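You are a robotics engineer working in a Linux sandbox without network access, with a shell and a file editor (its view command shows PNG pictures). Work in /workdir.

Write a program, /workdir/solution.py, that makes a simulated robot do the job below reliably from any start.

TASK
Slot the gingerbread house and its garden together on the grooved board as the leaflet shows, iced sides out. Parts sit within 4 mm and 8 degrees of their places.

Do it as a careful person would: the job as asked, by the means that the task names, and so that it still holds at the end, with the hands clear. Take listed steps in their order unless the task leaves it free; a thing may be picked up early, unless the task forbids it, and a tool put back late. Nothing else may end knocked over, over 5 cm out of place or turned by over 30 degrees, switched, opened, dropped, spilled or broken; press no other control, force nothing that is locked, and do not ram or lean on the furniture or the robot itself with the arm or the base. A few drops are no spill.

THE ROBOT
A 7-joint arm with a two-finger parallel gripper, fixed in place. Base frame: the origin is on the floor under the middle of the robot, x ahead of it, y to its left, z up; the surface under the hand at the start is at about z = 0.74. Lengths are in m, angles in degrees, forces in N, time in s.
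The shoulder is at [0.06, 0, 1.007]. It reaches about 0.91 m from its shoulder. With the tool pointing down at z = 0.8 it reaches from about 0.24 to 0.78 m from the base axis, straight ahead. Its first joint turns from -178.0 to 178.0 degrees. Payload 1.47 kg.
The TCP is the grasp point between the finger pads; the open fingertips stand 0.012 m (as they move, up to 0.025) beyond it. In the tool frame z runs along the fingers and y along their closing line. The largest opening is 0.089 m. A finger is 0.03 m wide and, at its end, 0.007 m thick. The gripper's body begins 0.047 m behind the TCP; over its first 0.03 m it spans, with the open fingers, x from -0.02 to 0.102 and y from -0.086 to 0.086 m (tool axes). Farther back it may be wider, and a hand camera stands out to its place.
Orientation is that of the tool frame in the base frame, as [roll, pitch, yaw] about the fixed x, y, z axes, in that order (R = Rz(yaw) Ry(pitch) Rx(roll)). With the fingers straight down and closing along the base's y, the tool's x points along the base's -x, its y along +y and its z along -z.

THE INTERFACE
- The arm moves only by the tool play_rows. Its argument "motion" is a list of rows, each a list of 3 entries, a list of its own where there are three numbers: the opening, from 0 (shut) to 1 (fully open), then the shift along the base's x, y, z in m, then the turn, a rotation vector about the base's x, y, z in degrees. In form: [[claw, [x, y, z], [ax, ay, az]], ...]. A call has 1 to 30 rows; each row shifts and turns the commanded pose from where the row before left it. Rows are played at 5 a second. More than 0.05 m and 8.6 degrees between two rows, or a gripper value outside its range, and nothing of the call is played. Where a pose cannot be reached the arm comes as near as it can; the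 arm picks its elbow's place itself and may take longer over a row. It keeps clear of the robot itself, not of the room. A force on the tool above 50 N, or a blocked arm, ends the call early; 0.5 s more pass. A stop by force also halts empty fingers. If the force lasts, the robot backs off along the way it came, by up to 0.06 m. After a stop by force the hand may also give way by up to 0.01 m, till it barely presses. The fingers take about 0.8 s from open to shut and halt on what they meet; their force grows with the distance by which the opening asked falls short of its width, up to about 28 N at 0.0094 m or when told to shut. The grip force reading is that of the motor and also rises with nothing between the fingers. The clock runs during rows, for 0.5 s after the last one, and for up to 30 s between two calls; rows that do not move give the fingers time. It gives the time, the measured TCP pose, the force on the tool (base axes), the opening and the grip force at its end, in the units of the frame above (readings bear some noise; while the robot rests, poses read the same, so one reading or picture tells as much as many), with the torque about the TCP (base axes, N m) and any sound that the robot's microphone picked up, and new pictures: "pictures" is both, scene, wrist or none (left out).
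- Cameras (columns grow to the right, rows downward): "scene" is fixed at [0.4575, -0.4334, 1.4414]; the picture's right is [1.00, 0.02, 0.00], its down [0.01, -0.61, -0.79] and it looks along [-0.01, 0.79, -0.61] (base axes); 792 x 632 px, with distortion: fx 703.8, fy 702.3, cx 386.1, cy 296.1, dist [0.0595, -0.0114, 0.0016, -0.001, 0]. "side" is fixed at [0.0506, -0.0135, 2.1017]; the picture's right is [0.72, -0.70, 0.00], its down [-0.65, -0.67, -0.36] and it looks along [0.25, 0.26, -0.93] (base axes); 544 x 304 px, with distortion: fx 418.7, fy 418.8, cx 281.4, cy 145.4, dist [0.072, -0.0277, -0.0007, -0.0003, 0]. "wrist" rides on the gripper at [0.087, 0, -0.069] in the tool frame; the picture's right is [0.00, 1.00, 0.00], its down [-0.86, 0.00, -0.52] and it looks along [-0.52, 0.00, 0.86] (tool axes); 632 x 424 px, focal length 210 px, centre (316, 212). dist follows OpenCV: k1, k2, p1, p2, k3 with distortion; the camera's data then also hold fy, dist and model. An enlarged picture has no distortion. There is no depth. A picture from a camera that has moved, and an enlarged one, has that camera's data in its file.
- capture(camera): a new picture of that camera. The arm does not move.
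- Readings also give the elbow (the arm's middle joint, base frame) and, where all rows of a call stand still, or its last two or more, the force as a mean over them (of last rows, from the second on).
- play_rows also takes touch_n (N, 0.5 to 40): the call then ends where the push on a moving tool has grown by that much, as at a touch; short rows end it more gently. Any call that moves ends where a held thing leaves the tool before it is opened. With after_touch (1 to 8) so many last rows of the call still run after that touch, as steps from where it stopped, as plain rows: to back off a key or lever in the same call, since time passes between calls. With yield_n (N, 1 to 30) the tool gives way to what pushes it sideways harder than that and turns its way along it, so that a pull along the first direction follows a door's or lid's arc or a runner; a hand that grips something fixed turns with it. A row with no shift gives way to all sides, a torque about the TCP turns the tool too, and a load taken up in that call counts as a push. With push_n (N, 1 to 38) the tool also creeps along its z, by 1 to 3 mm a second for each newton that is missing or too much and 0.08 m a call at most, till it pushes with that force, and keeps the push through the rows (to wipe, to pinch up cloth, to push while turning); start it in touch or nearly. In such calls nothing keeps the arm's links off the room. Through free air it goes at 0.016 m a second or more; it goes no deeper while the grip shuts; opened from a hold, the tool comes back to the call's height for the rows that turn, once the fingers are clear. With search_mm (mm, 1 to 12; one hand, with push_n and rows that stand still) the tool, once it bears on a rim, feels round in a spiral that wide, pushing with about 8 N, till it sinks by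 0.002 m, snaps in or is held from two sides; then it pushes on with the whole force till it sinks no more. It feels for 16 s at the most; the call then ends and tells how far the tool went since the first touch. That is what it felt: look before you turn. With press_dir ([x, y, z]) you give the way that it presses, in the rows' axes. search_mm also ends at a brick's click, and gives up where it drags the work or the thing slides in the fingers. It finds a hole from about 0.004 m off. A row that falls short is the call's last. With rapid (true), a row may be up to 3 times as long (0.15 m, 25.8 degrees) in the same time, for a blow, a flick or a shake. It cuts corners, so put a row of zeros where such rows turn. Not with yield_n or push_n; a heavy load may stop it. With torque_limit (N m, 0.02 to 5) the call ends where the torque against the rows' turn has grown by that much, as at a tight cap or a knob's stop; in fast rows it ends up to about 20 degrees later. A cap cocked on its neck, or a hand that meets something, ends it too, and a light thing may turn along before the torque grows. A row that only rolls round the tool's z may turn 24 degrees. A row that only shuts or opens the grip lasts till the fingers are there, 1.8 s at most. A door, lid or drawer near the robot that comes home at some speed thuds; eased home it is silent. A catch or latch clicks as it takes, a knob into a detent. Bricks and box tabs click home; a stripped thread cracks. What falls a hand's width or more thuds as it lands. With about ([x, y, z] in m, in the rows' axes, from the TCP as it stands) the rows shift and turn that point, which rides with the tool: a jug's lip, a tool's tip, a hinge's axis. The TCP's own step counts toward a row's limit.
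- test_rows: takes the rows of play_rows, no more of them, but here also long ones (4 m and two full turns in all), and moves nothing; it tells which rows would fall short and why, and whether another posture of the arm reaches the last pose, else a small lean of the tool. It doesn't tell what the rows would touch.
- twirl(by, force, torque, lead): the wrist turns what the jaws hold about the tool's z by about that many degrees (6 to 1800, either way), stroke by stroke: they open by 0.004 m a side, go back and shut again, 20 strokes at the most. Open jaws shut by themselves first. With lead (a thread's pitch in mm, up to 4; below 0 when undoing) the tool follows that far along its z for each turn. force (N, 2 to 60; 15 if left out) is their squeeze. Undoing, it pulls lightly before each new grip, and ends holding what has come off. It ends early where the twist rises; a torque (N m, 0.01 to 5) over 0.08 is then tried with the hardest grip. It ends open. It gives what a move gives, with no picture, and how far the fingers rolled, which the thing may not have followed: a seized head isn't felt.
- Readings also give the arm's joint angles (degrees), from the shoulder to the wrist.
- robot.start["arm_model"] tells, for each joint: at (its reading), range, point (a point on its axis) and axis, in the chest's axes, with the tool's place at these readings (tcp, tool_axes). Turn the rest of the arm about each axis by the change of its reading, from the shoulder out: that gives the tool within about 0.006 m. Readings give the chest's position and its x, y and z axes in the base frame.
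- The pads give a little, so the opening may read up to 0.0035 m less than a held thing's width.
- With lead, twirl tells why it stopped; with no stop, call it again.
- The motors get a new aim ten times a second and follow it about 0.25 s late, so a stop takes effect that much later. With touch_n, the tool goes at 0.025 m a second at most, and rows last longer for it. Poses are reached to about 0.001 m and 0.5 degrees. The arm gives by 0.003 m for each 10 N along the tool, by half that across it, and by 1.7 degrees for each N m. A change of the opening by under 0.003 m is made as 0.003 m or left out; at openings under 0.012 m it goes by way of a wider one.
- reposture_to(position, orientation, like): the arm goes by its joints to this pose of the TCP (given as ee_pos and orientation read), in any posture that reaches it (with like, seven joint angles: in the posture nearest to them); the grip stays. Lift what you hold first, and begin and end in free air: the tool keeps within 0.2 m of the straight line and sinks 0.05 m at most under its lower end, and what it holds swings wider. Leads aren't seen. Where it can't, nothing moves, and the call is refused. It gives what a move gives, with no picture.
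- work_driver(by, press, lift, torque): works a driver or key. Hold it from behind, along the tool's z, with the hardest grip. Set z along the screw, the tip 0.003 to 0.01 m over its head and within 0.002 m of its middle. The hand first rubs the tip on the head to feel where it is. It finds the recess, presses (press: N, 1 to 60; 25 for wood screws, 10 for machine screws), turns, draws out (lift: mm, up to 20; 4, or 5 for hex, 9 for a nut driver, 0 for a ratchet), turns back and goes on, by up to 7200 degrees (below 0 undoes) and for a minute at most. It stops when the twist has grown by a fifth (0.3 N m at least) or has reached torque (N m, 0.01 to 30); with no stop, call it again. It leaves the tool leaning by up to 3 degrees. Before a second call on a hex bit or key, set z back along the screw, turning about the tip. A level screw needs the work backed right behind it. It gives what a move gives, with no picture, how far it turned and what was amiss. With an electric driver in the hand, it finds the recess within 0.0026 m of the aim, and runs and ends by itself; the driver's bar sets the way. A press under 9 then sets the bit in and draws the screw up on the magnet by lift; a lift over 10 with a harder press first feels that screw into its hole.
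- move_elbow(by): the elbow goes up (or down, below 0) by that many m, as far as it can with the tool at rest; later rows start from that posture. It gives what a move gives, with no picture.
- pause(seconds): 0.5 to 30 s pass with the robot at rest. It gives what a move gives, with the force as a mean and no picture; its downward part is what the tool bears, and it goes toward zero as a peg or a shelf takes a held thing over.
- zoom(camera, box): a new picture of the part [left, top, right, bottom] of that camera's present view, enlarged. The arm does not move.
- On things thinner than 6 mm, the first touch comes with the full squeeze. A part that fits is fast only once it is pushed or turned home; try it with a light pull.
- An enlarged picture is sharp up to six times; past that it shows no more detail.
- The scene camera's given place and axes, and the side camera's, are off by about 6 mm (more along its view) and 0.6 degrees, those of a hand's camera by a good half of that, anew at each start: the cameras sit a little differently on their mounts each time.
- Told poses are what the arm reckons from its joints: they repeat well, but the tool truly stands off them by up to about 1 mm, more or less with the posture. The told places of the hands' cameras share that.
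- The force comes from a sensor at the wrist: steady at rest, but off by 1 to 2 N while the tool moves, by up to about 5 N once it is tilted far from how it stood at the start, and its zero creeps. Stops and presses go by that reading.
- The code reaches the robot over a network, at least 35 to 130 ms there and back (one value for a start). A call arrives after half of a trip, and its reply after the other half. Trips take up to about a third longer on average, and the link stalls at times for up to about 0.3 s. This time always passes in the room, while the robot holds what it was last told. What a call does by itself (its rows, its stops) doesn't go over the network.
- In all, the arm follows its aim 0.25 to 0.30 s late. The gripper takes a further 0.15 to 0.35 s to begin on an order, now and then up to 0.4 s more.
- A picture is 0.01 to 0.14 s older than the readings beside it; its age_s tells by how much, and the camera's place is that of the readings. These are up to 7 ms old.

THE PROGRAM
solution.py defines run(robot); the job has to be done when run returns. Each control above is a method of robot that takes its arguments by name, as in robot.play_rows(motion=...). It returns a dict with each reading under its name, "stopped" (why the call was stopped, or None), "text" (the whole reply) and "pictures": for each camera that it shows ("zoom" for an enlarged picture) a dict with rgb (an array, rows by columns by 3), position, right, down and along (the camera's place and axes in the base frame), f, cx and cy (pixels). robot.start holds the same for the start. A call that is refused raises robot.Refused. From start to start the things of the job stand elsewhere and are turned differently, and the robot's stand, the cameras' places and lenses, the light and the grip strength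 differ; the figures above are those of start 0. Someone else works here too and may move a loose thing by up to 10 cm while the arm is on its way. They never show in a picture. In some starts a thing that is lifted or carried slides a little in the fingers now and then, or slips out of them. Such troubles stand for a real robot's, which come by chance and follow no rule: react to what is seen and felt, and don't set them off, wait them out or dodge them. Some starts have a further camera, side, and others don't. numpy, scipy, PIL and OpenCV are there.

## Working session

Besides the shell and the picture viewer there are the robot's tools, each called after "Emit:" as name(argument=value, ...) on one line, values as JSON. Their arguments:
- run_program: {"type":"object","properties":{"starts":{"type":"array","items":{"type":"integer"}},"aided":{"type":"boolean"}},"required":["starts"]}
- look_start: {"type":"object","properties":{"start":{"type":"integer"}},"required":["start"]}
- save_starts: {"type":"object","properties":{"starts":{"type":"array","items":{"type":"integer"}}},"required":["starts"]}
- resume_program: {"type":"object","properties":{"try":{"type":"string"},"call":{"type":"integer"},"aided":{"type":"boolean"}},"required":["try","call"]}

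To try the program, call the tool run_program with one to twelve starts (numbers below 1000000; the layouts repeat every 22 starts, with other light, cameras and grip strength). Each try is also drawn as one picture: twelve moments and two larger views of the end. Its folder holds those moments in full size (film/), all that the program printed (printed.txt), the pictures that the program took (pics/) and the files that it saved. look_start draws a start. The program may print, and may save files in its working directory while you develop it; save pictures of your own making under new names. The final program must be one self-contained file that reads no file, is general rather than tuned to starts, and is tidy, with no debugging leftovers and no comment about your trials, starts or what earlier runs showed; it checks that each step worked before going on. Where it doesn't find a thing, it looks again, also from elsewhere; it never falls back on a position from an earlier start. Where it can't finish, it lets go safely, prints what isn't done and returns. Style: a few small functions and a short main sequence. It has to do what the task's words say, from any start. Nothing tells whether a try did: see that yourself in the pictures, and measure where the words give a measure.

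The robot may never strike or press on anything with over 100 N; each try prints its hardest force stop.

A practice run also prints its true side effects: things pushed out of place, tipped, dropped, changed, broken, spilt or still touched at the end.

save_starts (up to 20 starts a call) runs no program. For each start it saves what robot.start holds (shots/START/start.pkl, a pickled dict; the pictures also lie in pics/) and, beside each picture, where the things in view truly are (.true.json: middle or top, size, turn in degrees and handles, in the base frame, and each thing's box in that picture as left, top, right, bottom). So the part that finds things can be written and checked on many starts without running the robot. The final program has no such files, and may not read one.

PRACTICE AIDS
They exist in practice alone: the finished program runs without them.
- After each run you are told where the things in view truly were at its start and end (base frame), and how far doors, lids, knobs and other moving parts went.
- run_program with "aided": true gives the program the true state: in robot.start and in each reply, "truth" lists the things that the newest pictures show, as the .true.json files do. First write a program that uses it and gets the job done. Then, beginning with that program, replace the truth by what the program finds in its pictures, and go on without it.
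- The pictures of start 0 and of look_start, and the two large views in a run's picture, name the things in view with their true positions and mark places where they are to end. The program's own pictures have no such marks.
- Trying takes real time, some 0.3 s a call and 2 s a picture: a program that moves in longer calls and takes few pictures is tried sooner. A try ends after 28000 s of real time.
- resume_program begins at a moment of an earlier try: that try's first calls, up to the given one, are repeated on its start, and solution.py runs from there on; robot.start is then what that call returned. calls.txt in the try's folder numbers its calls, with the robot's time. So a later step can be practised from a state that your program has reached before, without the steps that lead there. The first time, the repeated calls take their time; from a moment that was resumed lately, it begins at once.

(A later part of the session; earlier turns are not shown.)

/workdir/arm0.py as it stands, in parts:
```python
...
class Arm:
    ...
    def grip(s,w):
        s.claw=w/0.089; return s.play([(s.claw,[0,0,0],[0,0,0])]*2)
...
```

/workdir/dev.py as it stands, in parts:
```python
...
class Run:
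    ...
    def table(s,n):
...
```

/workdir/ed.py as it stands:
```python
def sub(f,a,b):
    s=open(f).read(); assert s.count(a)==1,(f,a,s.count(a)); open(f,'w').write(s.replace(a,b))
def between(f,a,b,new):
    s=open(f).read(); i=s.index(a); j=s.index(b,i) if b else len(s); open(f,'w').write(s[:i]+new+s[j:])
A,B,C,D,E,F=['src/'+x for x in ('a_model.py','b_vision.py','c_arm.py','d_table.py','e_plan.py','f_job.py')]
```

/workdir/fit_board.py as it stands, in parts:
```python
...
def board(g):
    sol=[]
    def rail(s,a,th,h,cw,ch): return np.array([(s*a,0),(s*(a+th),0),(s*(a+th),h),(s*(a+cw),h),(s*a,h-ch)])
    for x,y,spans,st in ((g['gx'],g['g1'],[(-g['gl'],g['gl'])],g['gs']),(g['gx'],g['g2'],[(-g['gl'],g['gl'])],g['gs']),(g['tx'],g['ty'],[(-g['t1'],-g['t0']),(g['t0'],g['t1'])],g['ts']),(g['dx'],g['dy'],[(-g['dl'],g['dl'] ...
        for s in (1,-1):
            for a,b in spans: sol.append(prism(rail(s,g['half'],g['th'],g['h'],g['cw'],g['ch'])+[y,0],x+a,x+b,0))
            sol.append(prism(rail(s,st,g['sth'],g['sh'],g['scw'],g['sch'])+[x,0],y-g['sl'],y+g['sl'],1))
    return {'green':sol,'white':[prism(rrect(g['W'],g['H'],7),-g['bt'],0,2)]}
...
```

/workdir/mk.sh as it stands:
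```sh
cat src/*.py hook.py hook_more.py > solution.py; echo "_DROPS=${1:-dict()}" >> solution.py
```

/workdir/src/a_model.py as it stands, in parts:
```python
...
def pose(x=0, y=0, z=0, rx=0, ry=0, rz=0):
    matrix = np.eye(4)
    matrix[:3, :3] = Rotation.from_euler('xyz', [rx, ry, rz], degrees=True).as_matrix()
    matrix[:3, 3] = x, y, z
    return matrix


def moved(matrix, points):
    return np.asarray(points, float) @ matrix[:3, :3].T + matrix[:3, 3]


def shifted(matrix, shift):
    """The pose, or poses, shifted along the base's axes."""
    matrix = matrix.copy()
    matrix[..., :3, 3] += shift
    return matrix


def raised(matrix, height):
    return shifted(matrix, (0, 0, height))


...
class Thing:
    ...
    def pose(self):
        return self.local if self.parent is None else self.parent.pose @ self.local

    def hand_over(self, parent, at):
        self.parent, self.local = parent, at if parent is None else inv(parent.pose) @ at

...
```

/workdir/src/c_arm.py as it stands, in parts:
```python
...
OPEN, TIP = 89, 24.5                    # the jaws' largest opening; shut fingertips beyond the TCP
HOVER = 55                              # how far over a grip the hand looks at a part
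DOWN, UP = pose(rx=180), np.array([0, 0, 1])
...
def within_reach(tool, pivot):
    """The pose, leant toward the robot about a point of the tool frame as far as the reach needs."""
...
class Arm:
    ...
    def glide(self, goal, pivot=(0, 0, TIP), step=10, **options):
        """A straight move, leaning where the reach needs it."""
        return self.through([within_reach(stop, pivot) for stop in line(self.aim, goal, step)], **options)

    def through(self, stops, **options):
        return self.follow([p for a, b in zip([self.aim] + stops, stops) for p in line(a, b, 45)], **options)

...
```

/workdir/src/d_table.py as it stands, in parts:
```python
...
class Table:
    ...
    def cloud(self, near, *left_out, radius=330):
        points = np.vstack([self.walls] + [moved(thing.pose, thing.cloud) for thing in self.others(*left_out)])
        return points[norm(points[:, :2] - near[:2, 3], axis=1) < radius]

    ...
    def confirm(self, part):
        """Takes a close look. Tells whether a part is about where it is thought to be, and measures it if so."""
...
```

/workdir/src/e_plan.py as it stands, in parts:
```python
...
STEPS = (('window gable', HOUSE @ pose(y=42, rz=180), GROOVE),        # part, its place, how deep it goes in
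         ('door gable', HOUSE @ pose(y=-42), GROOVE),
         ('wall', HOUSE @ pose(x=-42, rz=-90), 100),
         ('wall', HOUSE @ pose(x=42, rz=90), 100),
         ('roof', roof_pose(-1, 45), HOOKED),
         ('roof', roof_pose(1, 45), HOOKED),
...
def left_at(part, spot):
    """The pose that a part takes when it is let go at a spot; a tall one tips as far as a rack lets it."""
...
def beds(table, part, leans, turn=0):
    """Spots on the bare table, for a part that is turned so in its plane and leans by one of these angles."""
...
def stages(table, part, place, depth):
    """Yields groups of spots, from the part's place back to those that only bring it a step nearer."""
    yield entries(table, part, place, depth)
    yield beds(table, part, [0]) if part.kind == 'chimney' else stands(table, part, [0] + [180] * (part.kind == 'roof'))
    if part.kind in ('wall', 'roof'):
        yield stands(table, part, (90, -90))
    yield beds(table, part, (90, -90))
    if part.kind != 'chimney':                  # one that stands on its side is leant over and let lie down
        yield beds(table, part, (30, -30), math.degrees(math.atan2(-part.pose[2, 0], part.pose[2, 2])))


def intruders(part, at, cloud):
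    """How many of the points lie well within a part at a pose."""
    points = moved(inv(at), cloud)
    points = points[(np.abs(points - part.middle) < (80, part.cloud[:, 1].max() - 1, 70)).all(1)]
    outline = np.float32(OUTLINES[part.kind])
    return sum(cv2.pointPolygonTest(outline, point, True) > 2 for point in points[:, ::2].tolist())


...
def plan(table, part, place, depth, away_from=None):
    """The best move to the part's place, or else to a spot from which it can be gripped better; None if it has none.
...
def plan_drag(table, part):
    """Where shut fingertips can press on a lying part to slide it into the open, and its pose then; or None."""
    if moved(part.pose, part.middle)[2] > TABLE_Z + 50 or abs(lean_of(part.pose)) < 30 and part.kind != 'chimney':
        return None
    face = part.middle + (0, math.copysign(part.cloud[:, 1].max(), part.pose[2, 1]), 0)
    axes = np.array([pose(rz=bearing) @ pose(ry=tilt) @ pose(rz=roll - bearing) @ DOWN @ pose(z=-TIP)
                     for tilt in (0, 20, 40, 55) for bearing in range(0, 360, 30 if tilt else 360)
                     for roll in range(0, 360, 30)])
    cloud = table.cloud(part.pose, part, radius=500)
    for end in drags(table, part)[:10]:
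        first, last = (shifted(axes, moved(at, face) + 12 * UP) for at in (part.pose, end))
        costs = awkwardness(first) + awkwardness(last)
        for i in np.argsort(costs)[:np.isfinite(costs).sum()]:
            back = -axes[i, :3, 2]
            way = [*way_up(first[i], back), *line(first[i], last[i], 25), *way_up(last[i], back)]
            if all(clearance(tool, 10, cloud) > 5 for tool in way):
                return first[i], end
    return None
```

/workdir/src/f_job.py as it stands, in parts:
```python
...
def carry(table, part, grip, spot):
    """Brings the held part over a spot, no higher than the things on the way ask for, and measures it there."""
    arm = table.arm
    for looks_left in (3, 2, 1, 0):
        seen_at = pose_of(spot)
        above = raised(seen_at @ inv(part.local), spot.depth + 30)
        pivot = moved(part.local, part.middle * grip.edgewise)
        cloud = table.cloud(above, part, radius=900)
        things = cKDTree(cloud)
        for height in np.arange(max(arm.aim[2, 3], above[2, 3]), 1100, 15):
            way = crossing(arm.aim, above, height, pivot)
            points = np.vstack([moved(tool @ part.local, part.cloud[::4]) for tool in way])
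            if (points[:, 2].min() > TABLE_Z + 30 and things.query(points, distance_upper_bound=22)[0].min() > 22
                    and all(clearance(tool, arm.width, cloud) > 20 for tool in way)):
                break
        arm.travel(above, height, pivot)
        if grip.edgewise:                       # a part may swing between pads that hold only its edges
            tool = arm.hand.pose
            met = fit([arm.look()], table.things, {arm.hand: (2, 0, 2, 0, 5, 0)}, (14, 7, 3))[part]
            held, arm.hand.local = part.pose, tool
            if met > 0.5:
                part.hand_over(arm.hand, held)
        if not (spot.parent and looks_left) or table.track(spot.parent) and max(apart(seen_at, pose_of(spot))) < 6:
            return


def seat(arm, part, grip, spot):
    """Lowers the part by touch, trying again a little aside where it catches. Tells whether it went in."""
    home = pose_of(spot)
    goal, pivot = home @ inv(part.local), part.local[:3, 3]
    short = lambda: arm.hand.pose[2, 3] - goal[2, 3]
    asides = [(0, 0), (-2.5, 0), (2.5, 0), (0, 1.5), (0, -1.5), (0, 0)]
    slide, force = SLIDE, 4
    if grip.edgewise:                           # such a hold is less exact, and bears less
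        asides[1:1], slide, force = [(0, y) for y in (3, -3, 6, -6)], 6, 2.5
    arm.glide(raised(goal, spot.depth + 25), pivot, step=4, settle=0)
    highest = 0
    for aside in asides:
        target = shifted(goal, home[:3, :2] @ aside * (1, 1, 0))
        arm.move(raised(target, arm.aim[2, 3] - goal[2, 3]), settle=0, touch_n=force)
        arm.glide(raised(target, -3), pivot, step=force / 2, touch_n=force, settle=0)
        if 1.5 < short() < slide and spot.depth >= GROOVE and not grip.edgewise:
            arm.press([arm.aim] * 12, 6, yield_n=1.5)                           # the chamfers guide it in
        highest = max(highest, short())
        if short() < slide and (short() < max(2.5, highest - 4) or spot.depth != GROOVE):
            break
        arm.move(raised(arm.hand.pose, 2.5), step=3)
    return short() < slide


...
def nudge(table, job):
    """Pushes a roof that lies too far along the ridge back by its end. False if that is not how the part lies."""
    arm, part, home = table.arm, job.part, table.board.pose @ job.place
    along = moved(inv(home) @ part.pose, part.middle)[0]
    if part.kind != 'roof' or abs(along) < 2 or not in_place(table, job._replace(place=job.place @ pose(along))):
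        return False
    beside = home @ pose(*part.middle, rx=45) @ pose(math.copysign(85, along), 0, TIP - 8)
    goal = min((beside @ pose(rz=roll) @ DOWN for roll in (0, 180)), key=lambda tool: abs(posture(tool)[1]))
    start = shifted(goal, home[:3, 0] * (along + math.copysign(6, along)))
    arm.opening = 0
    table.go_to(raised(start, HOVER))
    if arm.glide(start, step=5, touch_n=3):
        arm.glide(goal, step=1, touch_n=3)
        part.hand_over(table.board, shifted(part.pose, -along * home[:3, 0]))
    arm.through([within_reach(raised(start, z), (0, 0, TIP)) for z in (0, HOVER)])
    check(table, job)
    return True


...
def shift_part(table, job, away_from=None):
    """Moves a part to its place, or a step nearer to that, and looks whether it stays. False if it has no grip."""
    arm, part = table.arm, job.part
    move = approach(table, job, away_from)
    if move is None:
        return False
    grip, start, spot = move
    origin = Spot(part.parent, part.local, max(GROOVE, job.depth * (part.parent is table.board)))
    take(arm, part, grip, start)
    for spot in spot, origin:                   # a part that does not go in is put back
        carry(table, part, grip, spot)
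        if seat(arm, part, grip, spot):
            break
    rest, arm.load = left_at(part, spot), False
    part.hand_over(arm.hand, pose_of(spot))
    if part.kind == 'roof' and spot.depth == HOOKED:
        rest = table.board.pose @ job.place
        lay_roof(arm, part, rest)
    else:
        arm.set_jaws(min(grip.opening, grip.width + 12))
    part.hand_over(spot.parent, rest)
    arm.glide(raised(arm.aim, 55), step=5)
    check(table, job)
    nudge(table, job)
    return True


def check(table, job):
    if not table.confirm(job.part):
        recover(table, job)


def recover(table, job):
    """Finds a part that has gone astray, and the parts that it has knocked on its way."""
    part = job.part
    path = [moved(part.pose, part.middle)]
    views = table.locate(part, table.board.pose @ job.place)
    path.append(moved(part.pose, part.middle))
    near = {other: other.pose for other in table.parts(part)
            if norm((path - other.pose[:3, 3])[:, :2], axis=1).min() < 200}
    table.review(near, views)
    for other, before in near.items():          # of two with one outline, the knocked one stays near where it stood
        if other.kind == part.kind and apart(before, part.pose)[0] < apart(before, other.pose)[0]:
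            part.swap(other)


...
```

```bash
cd /workdir && python - <<'EOF'
from ed import *
between(F,"        if grip.edgewise:                       # a part may swing","        if not (spot.parent and looks_left)","")
sub(F,"[(0, y) for y in (3, -3, 6, -6)]","[(0, y) for y in (2, -2, 4, -4)]")
between(E,"    yield beds(table, part, (90, -90))\n","def intruders",'''    yield beds(table, part, (90, -90))
    turn = math.degrees(math.atan2(-part.pose[2, 0], part.pose[2, 2]))
    if part.kind == 'chimney':                  # one that lies on its side, or stands on its head, is only carried
        yield beds(table, part, [0], 90 * round(turn / 90))
    else:                                       # one that stands on its side is leant over and let lie down
        yield beds(table, part, (30, -30), turn)


''')
sub(E,'''    face = part.middle + (0, math.copysign(part.cloud[:, 1].max(), part.pose[2, 1]), 0)
''','''    over = (2 * part.cloud[:, 1].max() + 9) * UP
''')
sub(E,"moved(at, face) + 12 * UP","moved(at, part.middle) + over")
EOF
cat > t_c.py <<'EOF'
from dev import *
rng=np.random.default_rng(int(sys.argv[1]))
for d in sys.argv[2:]:
    r=Run(d); n=[l['n'] for l in r.looks if l['part'] is not None and l['things'][l['part']][0]=='chimney'][0]
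    t,part=r.table(n); t.arm.can_go=lambda *a:True; P0=part.pose; _,place,depth=STEPS[6]
    others=cKDTree(t.cloud(P0,part,radius=900)[:,:2]); a=P0[:2,3]; b=t.board.pose[:2,3]
    for name,R in (('xside',pose(ry=90)),('xside',pose(ry=-90)),('head',pose(ry=180)),('yface',pose(rx=90)))*2:
        while True:
            p=a+(b-a)*rng.uniform(-.1,1.2)+rng.normal(size=2)*50
            if others.query(p)[0]>30 and cv2.pointPolygonTest(t.corners,p.tolist(),True)>20: break
        L=pose(rz=rng.uniform(0,360))@R@pose(*-part.middle); part.hand_over(None,shifted(L,(*p,740-moved(L,part.cloud)[:,2].min()))); out=[]; t0=time.time(); part.dragged=[]
        for _ in range(6):
            m=plan(t,part,place,depth)
            if m is None:
                dr=plan_drag(t,part); out.append('drag' if dr else 'NONE')
                if not dr: break
                part.dragged.append((part.pose,dr[1])); part.hand_over(None,dr[1]); continue
            if m[2].parent is t.board: out.append('home'); break
            part.hand_over(None,left_at(part,m[2])); out.append(str(part.pose[2,:3].round().astype(int)))
        print(d,name,p.round(),'r %.0f gap %.0f'%(norm(p-(60,0)),others.query(p)[0]),*out,'%.0fs'%(time.time()-t0),flush=True)
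EOF
(timeout 500 python t_c.py 1 049_start13 049_start15 039_start67 > /tmp/c1.txt 2>&1 &) ; timeout 500 python t_c.py 2 049_start14 049_start16 039_start70 > /tmp/c2.txt 2>&1; sleep 5; cat /tmp/c1.txt /tmp/c2.txt
```

```text
049_start13 xside [337. 407.] r 492 gap 51 [-1  0  0] home 12s
049_start13 xside [108. 533.] r 535 gap 60 home 0s
049_start13 head [288. 387.] r 449 gap 49 [ 0 -1  0] home 8s
049_start13 yface [ 54. 535.] r 535 gap 112 home 0s
049_start13 xside [297. 366.] r 436 gap 54 [-1  0  0] home 11s
049_start13 xside [267. 364.] r 419 gap 37 home 0s
049_start13 head [118. 607.] r 610 gap 76 [ 0 -1  0] home 19s
049_start13 yface [124. 574.] r 578 gap 59 home 0s
049_start15 xside [249. 432.] r 472 gap 62 home 0s
049_start15 xside [294. 447.] r 505 gap 38 drag home 8s
049_start15 head [321. 471.] r 539 gap 34 [ 0 -1  0] home 7s
049_start15 yface [233. 529.] r 557 gap 36 home 0s
049_start15 xside [262. 457.] r 499 gap 68 [-1  0  0] home 13s
049_start15 xside [218. 510.] r 533 gap 34 [1 0 0] home 10s
049_start15 head [246. 478.] r 512 gap 75 [ 0 -1  0] home 4s
049_start15 yface [206. 498.] r 519 gap 30 home 0s
039_start67 xside [169. 499.] r 511 gap 30 home 0s
039_start67 xside [ 89. 476.] r 477 gap 91 home 0s
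039_start67 head [ 84. 473.] r 474 gap 96 [ 0 -1  0] home 7s
039_start67 yface [133. 473.] r 479 gap 48 home 0s
039_start67 xside [353. 331.] r 441 gap 38 [-1  0  0] home 9s
039_start67 xside [189. 364.] r 387 gap 74 home 0s
039_start67 head [199. 362.] r 388 gap 71 [0 1 0] home 7s
049_start14 xside [219. 504.] r 529 gap 40 home 1s
049_start14 xside [172. 597.] r 608 gap 123 home 0s
049_start14 head [182. 539.] r 553 gap 89 [ 0 -1  0] home 17s
049_start14 yface [340. 240.] r 369 gap 49 [0 1 0] home 20s
049_start14 xside [203. 562.] r 580 gap 80 home 0s
049_start14 xside [250. 547.] r 579 gap 31 home 0s
049_start14 head [177. 629.] r 640 gap 119 [ 0 -1  0] home 11s
049_start14 yface [203. 493.] r 513 gap 51 home 0s
049_start16 xside [536. 206.] r 518 gap 47 home 0s
049_start16 xside [416. 188.] r 403 gap 67 home 0s
049_start16 head [499. 319.] r 543 gap 71 [0 1 0] home 5s
049_start16 yface [409. 205.] r 404 gap 85 home 0s
049_start16 xside [453. -40.] r 395 gap 51 home 0s
049_start16 xside [563. 311.] r 591 gap 79 [1 0 0] home 7s
049_start16 head [388. 341.] r 473 gap 50 [0 1 0] home 8s
049_start16 yface [443. 241.] r 453 gap 109 [0 1 0] home 12s
039_start70 xside [429. 658.] r 754 gap 67 [-1  0  0] home 3s
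039_start70 xside [425. 664.] r 757 gap 72 home 0s
039_start70 head [395. 676.] r 755 gap 43 [ 0  0 -1] [ 0 -1  0] home 19s
039_start70 yface [542. 648.] r 808 gap 33 drag [0 1 0] home 6s
039_start70 xside [355. 605.] r 673 gap 35 home 0s
039_start70 xside [399. 737.] r 811 gap 82 home 0s
039_start70 head [392. 739.] r 810 gap 80 [ 0 -1  0] home 4s
039_start70 yface [357. 571.] r 644 gap 51 [0 1 0] home 17s
```

```bash
cd /workdir && (nohup nice -n 19 python t_adv.py all 0 > /tmp/adv0.txt 2>&1 &); (nohup nice -n 19 python t_adv.py all 1 > /tmp/adv1.txt 2>&1 &); sed -n '/== wall/,$p' runs/047_start32/dev.log | cut -c1-190 | sed -n '1,75p'
```

```text
== wall n=260
  plan F0 > board 0 depth 100
  measure n=263 wall 0.86 true-est [-0.3 -0.5 -0.0] yaw 1 tilt 0
  held n=266 w 6.1/7.0
  LET FALL at [289 523 956]
  iced -0.170
  identify n=287 wall True 0.98 [349 311 744] [331 276 744] normal [0.00 0.00 1.00] true-est [0.1 -0.5 -0.9] yaw 0 tilt 90
  review n=287 5
  plan E35 > rack 50 depth 12
  measure n=290 wall 0.90 true-est [0.7 -0.7 -0.9] yaw 0 tilt 90
  reach n=293 True [0.4 0.1 -1.1]
  held n=295 w 73.3/78.0
  measure n=298 rack 0.83 true-est [4.1 2.0 -0.8] yaw -1 tilt 90
  touch n=301 [-15.4 0.8 0.7 -0.0 -0.2 0.3]
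  touch n=304 [-3.3 2.9 0.0 0.1 -0.2 0.3]
  measure n=314 wall 0.23 true-est [2.3 13.3 -0.9] yaw 177 tilt 90
  iced -0.009
  identify n=330 wall True 0.94 [195 533 813] [169 561 813] normal [-0.71 -0.71 -0.00] true-est [-0.1 0.8 0.4] yaw 128 tilt 90
  review n=330 4
  in place False [183.4 -176.4 23.4 -63.5 -73.0 -63.1]
  plan F30 > rack 60 depth 12
  measure n=333 wall 0.78 true-est [-0.2 0.8 0.5] yaw 134 tilt 90
  held n=336 w 6.1/7.0
  measure n=339 rack 0.91 true-est [0.5 -0.0 -2.6] yaw 180 tilt 174
  touch n=342 [-0.3 0.7 6.1 0.1 0.3 -0.2]
  pressed [-2.3 0.6 3.2 0.2 2.9 -0.4]
  measure n=353 wall 0.82 true-est [-0.4 0.3 0.9] yaw 179 tilt 166
  in place False [192.0 -175.1 -3.7 9.5 11.5 98.0]
  plan F13 > board 0 depth 100
  measure n=356 wall 0.90 true-est [-1.8 -0.3 1.0] yaw 179 tilt 166
  held n=359 w 6.1/7.0
  measure n=361 board 0.82 true-est [-2.1 0.3 0.6] yaw -180 tilt 180
  touch n=365 [0.1 -0.2 38.8 -0.2 -0.2 -0.0]
  touch n=368 [-2.7 -1.0 38.9 -0.2 -0.2 -0.0]
  touch n=371 [2.2 -1.1 38.7 -0.2 -0.2 0.1]
  touch n=374 [-0.5 1.1 39.1 -0.2 -0.2 0.1]
  touch n=377 [0.3 -2.2 38.6 -0.3 -0.3 0.1]
  touch n=380 [-0.1 -0.1 38.7 -0.3 -0.3 0.2]
  measure n=384 rack 0.85 true-est [-1.9 -0.5 0.0] yaw 180 tilt 167
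  touch n=387 [0.1 0.2 -0.0 -0.1 -0.5 -0.2]
  measure n=397 wall 0.82 true-est [0.1 0.4 1.2] yaw 179 tilt 166
  in place False [193.9 -175.1 -4.0 9.9 11.4 98.3]
  plan F13 > board 0 depth 100
  measure n=400 wall 0.92 true-est [-1.0 -0.3 1.3] yaw 180 tilt 166
  held n=403 w 6.1/7.0
  measure n=405 board 0.84 true-est [-1.3 -0.3 1.5] yaw -180 tilt 180
  touch n=409 [0.1 -0.4 37.9 -0.4 -0.3 -0.2]
  touch n=412 [-2.7 -0.5 38.1 -0.4 -0.4 -0.2]
  touch n=415 [3.0 -0.7 38.5 -0.4 -0.4 -0.2]
  touch n=418 [0.1 1.5 38.3 -0.4 -0.5 -0.2]
  touch n=421 [0.7 -1.8 38.0 -0.3 -0.5 -0.2]
  touch n=424 [-0.2 -0.3 38.0 -0.3 -0.5 -0.2]
  measure n=428 rack 0.85 true-est [-1.4 -0.0 1.2] yaw 180 tilt 167
  touch n=431 [0.4 0.2 -0.3 -0.1 -0.7 -0.2]
  measure n=441 wall 0.82 true-est [-0.2 0.3 1.1] yaw 180 tilt 166
  in place False [194.5 -174.6 -3.9 9.8 11.5 98.3]
  plan F13 > board 0 depth 100
  measure n=444 wall 0.92 true-est [-1.1 -0.1 1.2] yaw 180 tilt 166
  held n=447 w 6.1/7.0
  measure n=449 board 0.82 true-est [-1.3 0.3 0.3] yaw -180 tilt 180
  touch n=453 [-0.6 -0.6 45.2 -0.1 -0.2 0.1]
  touch n=456 [-2.3 -1.2 45.1 -0.5 -0.3 0.2]
  touch n=459 [2.0 -0.9 45.1 -0.1 -0.4 0.2]
  touch n=462 [-0.5 0.9 44.9 -0.2 -0.4 0.2]
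  touch n=465 [-0.4 -1.5 45.2 -0.1 -0.3 0.2]
  touch n=468 [-0.9 -0.5 45.0 -0.1 -0.3 -0.2]
  measure n=472 rack 0.88 true-est [-1.7 -0.9 -6.2] yaw 180 tilt 167
  touch n=475 [-0.2 2.5 14.3 -0.1 -0.3 0.1]
  pressed [-0.2 1.4 6.2 -0.0 -0.2 0.0]
  touch n=479 [-1.5 1.0 6.5 -0.1 -0.2 0.0]
  pressed [-2.3 1.0 6.3 0.2 -0.2 0.1]
  touch n=483 [3.4 1.2 6.4 -0.5 -0.3 -0.4]
  pressed [3.4 1.5 6.2 -0.4 -0.4 -0.0]
  touch n=487 [0.9 2.4 6.0 0.2 -0.3 -0.1]
  pressed [0.4 2.4 5.7 0.3 -0.2 0.0]
```

```bash
cd /workdir && python - <<'EOF'
from ed import *
sub(F,'''    arm.glide(raised(arm.aim, 55), step=5)
    check(table, job)
    nudge(table, job)
''','''    arm.glide(raised(arm.aim, 55), step=5)
    if spot is origin or not table.confirm(part):
        recover(table, job)
    nudge(table, job)
''')
sub(F,'''    arm.through([within_reach(raised(start, z), (0, 0, TIP)) for z in (0, HOVER)])
    check(table, job)
''','''    arm.through([within_reach(raised(start, z), (0, 0, TIP)) for z in (0, HOVER)])
    if not table.confirm(part):
        recover(table, job)
''')
between(F,"def check(table, job):","def recover","")
EOF
grep -n "check(" src/*.py; sh mk.sh '(0.25,0,12)'; python -c "import solution" ; cat /tmp/adv0.txt /tmp/adv1.txt | head
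```

```text
0 9 window gable :F63>home door:F0>home wall:F0>home wall:F0>home 7s
2 9 wall :E49>rside :F32>rup :F13>home 8s
Traceback (most recent call last):
  File "/workdir/t_adv.py", line 45, in <module>
    t0=time.time(); s,n,out=play(seed); print(seed,s,n,*out,'%.0fs'%(time.time()-t0),flush=True)
                            ~~~~^^^^^^
  File "/workdir/t_adv.py", line 37, in play
    try: build(t,jobs)
         ~~~~~^^^^^^^^
  File "<string>", line 1695, in build
```

Emit:
run_program(starts=[33,34,35,36,37,38], aided=true)

```text
start 33: the program ran to its end; ended at 911 s after 395 calls; force stops 0; side effects: none; picture: runs/051_start33/film.png
truly, at the start (base frame, m): grooved board middle [0.48, -0.245, 0.749], turned -166.0 degrees; gingerbread fence middle [0.34, 0.035, 0.767], turned -95.0 degrees; gingerbread dog middle [0.396, 0.03, 0.778], turned -95.0 degrees; gingerbread wall middle [0.452, 0.026, 0.787], turned -95.0 degrees; gingerbread roof middle [0.508, 0.022, 0.79], turned -95.0 degrees; gingerbread door gable middle [0.564, 0.017, 0.815], turned -95.0 degrees; gingerbread fence middle [0.319, -0.507, 0.767], turned -89.0 degrees; gingerbread short tree middle [0.372, -0.506, 0.781], turned -89.0 degrees; gingerbread tall tree middle [0.425, -0.505, 0.797], turned -89.0 degrees; gingerbread wall middle [0.478, -0.504, 0.787], turned -89.0 degrees; gingerbread roof middle [0.531, -0.503, 0.79], turned -89.0 degrees; gingerbread window gable middle [0.584, -0.502, 0.815], turned -89.0 degrees; gingerbread chimney middle [0.46, 0.268, 0.762], turned 101.0 degrees; cooling rack middle [0.452, 0.026, 0.75], turned -95.0 degrees
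truly, at the end (base frame, m): grooved board middle [0.48, -0.245, 0.749], turned -166.0 degrees; gingerbread fence middle [0.564, -0.142, 0.769], turned 14.0 degrees; gingerbread dog middle [0.369, -0.221, 0.78], turned -166.0 degrees; gingerbread wall middle [0.57, -0.249, 0.789], turned 104.0 degrees; gingerbread roof middle [0.563, -0.253, 0.855], turned 103.0 degrees; gingerbread door gable middle [0.52, -0.218, 0.817], turned -166.0 degrees; gingerbread fence middle [0.448, -0.17, 0.769], turned 14.0 degrees; gingerbread short tree middle [0.396, -0.312, 0.783], turned 14.0 degrees; gingerbread tall tree middle [0.395, -0.312, 0.799], turned -76.0 degrees; gingerbread wall middle [0.489, -0.269, 0.789], turned -76.0 degrees; gingerbread roof middle [0.496, -0.266, 0.855], turned -77.0 degrees; gingerbread window gable middle [0.539, -0.301, 0.818], turned 14.0 degrees; gingerbread chimney middle [0.535, -0.284, 0.902], turned 13.0 degrees; cooling rack middle [0.452, 0.026, 0.75], turned -95.0 degrees; cooling rack middle [0.452, -0.505, 0.75], turned -89.0 degrees
Looking for the window gable: let fall.
Looking for the roof: let fall.
Looking for the fence: let fall.
Looking for the dog: let fall.

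start 34: the program ran to its end; ended at 1151 s after 499 calls; force stops 0; side effects: none; picture: runs/051_start34/film.png
truly, at the start (base frame, m): grooved board middle [0.498, 0.261, 0.749], turned -17.0 degrees; gingerbread fence middle [0.19, 0.397, 0.767], turned -49.0 degrees; gingerbread dog middle [0.233, 0.433, 0.778], turned -49.0 degrees; gingerbread wall middle [0.275, 0.471, 0.787], turned -49.0 degrees; gingerbread roof middle [0.318, 0.508, 0.79], turned -49.0 degrees; gingerbread door gable middle [0.36, 0.545, 0.815], turned -49.0 degrees; gingerbread fence middle [0.652, -0.037, 0.767], turned -41.0 degrees; gingerbread short tree middle [0.687, 0.003, 0.781], turned -41.0 degrees; gingerbread tall tree middle [0.722, 0.043, 0.797], turned -41.0 degrees; gingerbread wall middle [0.757, 0.083, 0.787], turned -41.0 degrees; gingerbread roof middle [0.792, 0.123, 0.79], turned -41.0 degrees; gingerbread window gable middle [0.827, 0.163, 0.815], turned -41.0 degrees; gingerbread chimney middle [0.148, 0.479, 0.762], turned -135.0 degrees; cooling rack middle [0.275, 0.471, 0.75], turned -49.0 degrees
truly, at the end (base frame, m): grooved board middle [0.498, 0.261, 0.749], turned -17.0 degrees; gingerbread fence middle [0.374, 0.217, 0.769], turned 163.0 degrees; gingerbread dog middle [0.581, 0.183, 0.78], turned -18.0 degrees; gingerbread wall middle [0.423, 0.31, 0.789], turned -108.0 degrees; gingerbread roof middle [0.431, 0.309, 0.855], turned -107.0 degrees; gingerbread door gable middle [0.451, 0.258, 0.817], turned -17.0 degrees; gingerbread fence middle [0.488, 0.18, 0.769], turned -18.0 degrees; gingerbread short tree middle [0.606, 0.275, 0.783], turned -17.0 degrees; gingerbread tall tree middle [0.606, 0.275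, 0.799], turned 72.0 degrees; gingerbread wall middle [0.504, 0.286, 0.789], turned 72.0 degrees; gingerbread roof middle [0.496, 0.289, 0.855], turned 73.0 degrees; gingerbread window gable middle [0.476, 0.338, 0.817], turned 163.0 degrees; gingerbread chimney middle [0.472, 0.323, 0.902], turned -17.0 degrees; cooling rack middle [0.275, 0.471, 0.75], turned -49.0 degrees
Looking for the wall: let fall.
Looking for the short tree: let fall.
Looking for the fence: let fall.

start 35: the program ran to its end; ended at 1787 s after 693 calls; force stops 0; side effects: none; picture: runs/051_start35/film.png
truly, at the start (base frame, m): grooved board middle [0.449, 0.23, 0.749], turned -41.0 degrees; gingerbread fence middle [0.18, 0.396, 0.767], turned -20.0 degrees; gingerbread dog middle [0.2, 0.448, 0.778], turned -20.0 degrees; gingerbread wall middle [0.218, 0.502, 0.787], turned -20.0 degrees; gingerbread roof middle [0.237, 0.555, 0.79], turned -20.0 degrees; gingerbread door gable middle [0.256, 0.607, 0.815], turned -20.0 degrees; gingerbread fence middle [0.599, -0.037, 0.767], turned -35.0 degrees; gingerbread short tree middle [0.629, 0.006, 0.781], turned -35.0 degrees; gingerbread tall tree middle [0.659, 0.05, 0.797], turned -35.0 degrees; gingerbread wall middle [0.689, 0.094, 0.787], turned -35.0 degrees; gingerbread roof middle [0.72, 0.137, 0.79], turned -35.0 degrees; gingerbread window gable middle [0.75, 0.181, 0.815], turned -35.0 degrees; gingerbread chimney middle [0.097, 0.6, 0.762], turned -100.0 degrees; cooling rack middle [0.218, 0.502, 0.75], turned -20.0 degrees
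truly, at the end (base frame, m): grooved board middle [0.449, 0.23, 0.749], turned -41.0 degrees; gingerbread fence middle [0.18, 0.396, 0.767], turned -20.0 degrees; gingerbread dog middle [0.2, 0.448, 0.778], turned -20.0 degrees; gingerbread wall middle [0.401, 0.306, 0.789], turned -131.0 degrees; gingerbread roof middle [0.407, 0.302, 0.855], turned -131.0 degrees; gingerbread door gable middle [0.404, 0.247, 0.817], turned -41.0 degrees; gingerbread fence middle [0.599, -0.037, 0.767], turned -35.0 degrees; gingerbread short tree middle [0.553, 0.2, 0.783], turned 139.0 degrees; gingerbread tall tree middle [0.646, 0.094, 0.758], turned -142.0 degrees; gingerbread wall middle [0.464, 0.25, 0.789], turned 49.0 degrees; gingerbread roof middle [0.458, 0.256, 0.855], turned -131.0 degrees; gingerbread window gable middle [0.46, 0.31, 0.817], turned 139.0 degrees; gingerbread chimney middle [0.449, 0.298, 0.902], turned 139.0 degrees; cooling rack middle [0.674, 0.072, 0.75], turned -35.0 degrees
Looking for the window gable: let fall.
Looking for the wall: let fall.
Looking for the roof: let fall.
Looking for the short tree: let fall.
Looking for the tall tree: let fall.
Looking for the tall tree: it could not be gripped.
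Stopped: the tall tree would not stay at its place. Not in place: tall tree, fence, fence, dog.

start 36: the program ran to its end; ended at 935 s after 413 calls; force stops 0; side effects: none; picture: runs/051_start36/film.png
truly, at the start (base frame, m): grooved board middle [0.49, 0.241, 0.749], turned -81.0 degrees; gingerbread fence middle [0.264, 0.377, 0.767], turned -26.0 degrees; gingerbread dog middle [0.289, 0.428, 0.778], turned -26.0 degrees; gingerbread wall middle [0.313, 0.479, 0.787], turned -26.0 degrees; gingerbread roof middle [0.337, 0.529, 0.79], turned -26.0 degrees; gingerbread door gable middle [0.361, 0.58, 0.815], turned -26.0 degrees; gingerbread fence middle [0.604, -0.101, 0.767], turned -38.0 degrees; gingerbread short tree middle [0.637, -0.059, 0.781], turned -38.0 degrees; gingerbread tall tree middle [0.67, -0.018, 0.797], turned -38.0 degrees; gingerbread wall middle [0.703, 0.024, 0.787], turned -38.0 degrees; gingerbread roof middle [0.736, 0.065, 0.79], turned -38.0 degrees; gingerbread window gable middle [0.769, 0.107, 0.815], turned -38.0 degrees; gingerbread chimney middle [0.168, 0.614, 0.762], turned 20.0 degrees; cooling rack middle [0.687, 0.003, 0.75], turned -38.0 degrees
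truly, at the end (base frame, m): grooved board middle [0.49, 0.241, 0.749], turned -81.0 degrees; gingerbread fence middle [0.394, 0.331, 0.769], turned -80.0 degrees; gingerbread dog middle [0.458, 0.133, 0.78], turned -81.0 degrees; gingerbread wall middle [0.502, 0.331, 0.789], turned -171.0 degrees; gingerbread roof middle [0.503, 0.324, 0.855], turned -171.0 degrees; gingerbread door gable middle [0.466, 0.283, 0.817], turned -80.0 degrees; gingerbread fence middle [0.414, 0.214, 0.769], turned 99.0 degrees; gingerbread short tree middle [0.552, 0.151, 0.783], turned -81.0 degrees; gingerbread tall tree middle [0.552, 0.152, 0.799], turned 9.0 degrees; gingerbread wall middle [0.516, 0.248, 0.789], turned 9.0 degrees; gingerbread roof middle [0.514, 0.257, 0.855], turned 9.0 degrees; gingerbread window gable middle [0.55, 0.297, 0.817], turned 99.0 degrees; gingerbread chimney middle [0.533, 0.295, 0.902], turned -81.0 degrees; cooling rack middle [0.313, 0.479, 0.75], turned -26.0 degrees
Looking for the fence: let fall.
Looking for the dog: let fall.

start 37: the program ran to its end; ended at 415 s after 184 calls; force stops 0; side effects: gb roof on the floor; picture: runs/051_start37/film.png
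truly, at the start (base frame, m): grooved board middle [0.452, 0.417, 0.749], turned 48.0 degrees; gingerbread fence middle [0.13, 0.535, 0.767], turned -33.0 degrees; gingerbread dog middle [0.162, 0.582, 0.778], turned -33.0 degrees; gingerbread wall middle [0.192, 0.63, 0.787], turned -33.0 degrees; gingerbread roof middle [0.222, 0.677, 0.79], turned -33.0 degrees; gingerbread door gable middle [0.253, 0.724, 0.815], turned -33.0 degrees; gingerbread fence middle [0.552, 0.15, 0.767], turned -36.0 degrees; gingerbread short tree middle [0.583, 0.193, 0.781], turned -36.0 degrees; gingerbread tall tree middle [0.614, 0.236, 0.797], turned -36.0 degrees; gingerbread wall middle [0.645, 0.279, 0.787], turned -36.0 degrees; gingerbread roof middle [0.676, 0.322, 0.79], turned -36.0 degrees; gingerbread window gable middle [0.707, 0.365, 0.815], turned -36.0 degrees; gingerbread chimney middle [0.288, 0.457, 0.762], turned -51.0 degrees; cooling rack middle [0.629, 0.257, 0.75], turned -36.0 degrees
truly, at the end (base frame, m): grooved board middle [0.452, 0.417, 0.749], turned 48.0 degrees; gingerbread fence middle [0.13, 0.535, 0.767], turned -33.0 degrees; gingerbread dog middle [0.162, 0.582, 0.778], turned -33.0 degrees; gingerbread wall middle [0.376, 0.37, 0.789], turned -43.0 degrees; gingerbread roof middle [0.222, 0.677, 0.79], turned -33.0 degrees; gingerbread door gable middle [0.434, 0.372, 0.817], turned 49.0 degrees; gingerbread fence middle [0.552, 0.15, 0.767], turned -36.0 degrees; gingerbread short tree middle [0.583, 0.193, 0.781], turned -36.0 degrees; gingerbread tall tree middle [0.614, 0.236, 0.797], turned -36.0 degrees; gingerbread wall middle [0.431, 0.432, 0.789], turned 137.0 degrees; gingerbread roof middle [-0.414, 0.598, 0.003], turned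 -38.0 degrees; gingerbread window gable middle [0.373, 0.429, 0.817], turned -131.0 degrees; gingerbread chimney middle [0.288, 0.457, 0.762], turned -51.0 degrees
Looking for the window gable: let fall.
Looking for the roof: let fall.
Stopped: the roof was not found again. Not in place: roof, roof, chimney, short tree, tall tree, fence, fence, dog.

start 38: the program ran to its end; ended at 971 s after 415 calls; force stops 0; side effects: none; picture: runs/051_start38/film.png
truly, at the start (base frame, m): grooved board middle [0.477, -0.21, 0.749], turned 168.0 degrees; gingerbread fence middle [0.334, 0.032, 0.767], turned -72.0 degrees; gingerbread dog middle [0.388, 0.048, 0.778], turned -72.0 degrees; gingerbread wall middle [0.441, 0.067, 0.787], turned -72.0 degrees; gingerbread roof middle [0.494, 0.084, 0.79], turned -72.0 degrees; gingerbread door gable middle [0.548, 0.101, 0.815], turned -72.0 degrees; gingerbread fence middle [0.348, -0.498, 0.767], turned -84.0 degrees; gingerbread short tree middle [0.401, -0.493, 0.781], turned -84.0 degrees; gingerbread tall tree middle [0.454, -0.488, 0.797], turned -84.0 degrees; gingerbread wall middle [0.506, -0.483, 0.787], turned -84.0 degrees; gingerbread roof middle [0.559, -0.478, 0.79], turned -84.0 degrees; gingerbread window gable middle [0.612, -0.472, 0.815], turned -84.0 degrees; gingerbread chimney middle [0.441, 0.284, 0.762], turned 57.0 degrees; cooling rack middle [0.48, -0.485, 0.75], turned -84.0 degrees
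truly, at the end (base frame, m): grooved board middle [0.477, -0.21, 0.749], turned 168.0 degrees; gingerbread fence middle [0.597, -0.154, 0.769], turned 168.0 degrees; gingerbread dog middle [0.388, -0.14, 0.78], turned 168.0 degrees; gingerbread wall middle [0.558, -0.252, 0.789], turned 78.0 degrees; gingerbread roof middle [0.549, -0.252, 0.855], turned 78.0 degrees; gingerbread door gable middle [0.524, -0.203, 0.817], turned 168.0 degrees; gingerbread fence middle [0.479, -0.129, 0.769], turned -12.0 degrees; gingerbread short tree middle [0.372, -0.233, 0.783], turned -12.0 degrees; gingerbread tall tree middle [0.372, -0.232, 0.799], turned -102.0 degrees; gingerbread wall middle [0.475, -0.236, 0.789], turned -102.0 degrees; gingerbread roof middle [0.482, -0.236, 0.855], turned -102.0 degrees; gingerbread window gable middle [0.507, -0.286, 0.818], turned -12.0 degrees; gingerbread chimney middle [0.51, -0.269, 0.901], turned 168.0 degrees; cooling rack middle [0.441, 0.067, 0.75], turned -72.0 degrees; cooling rack middle [0.48, -0.485, 0.75], turned -84.0 degrees
Looking for the roof: let fall.
Looking for the roof: let fall.
Looking for the tall tree: let fall.
```

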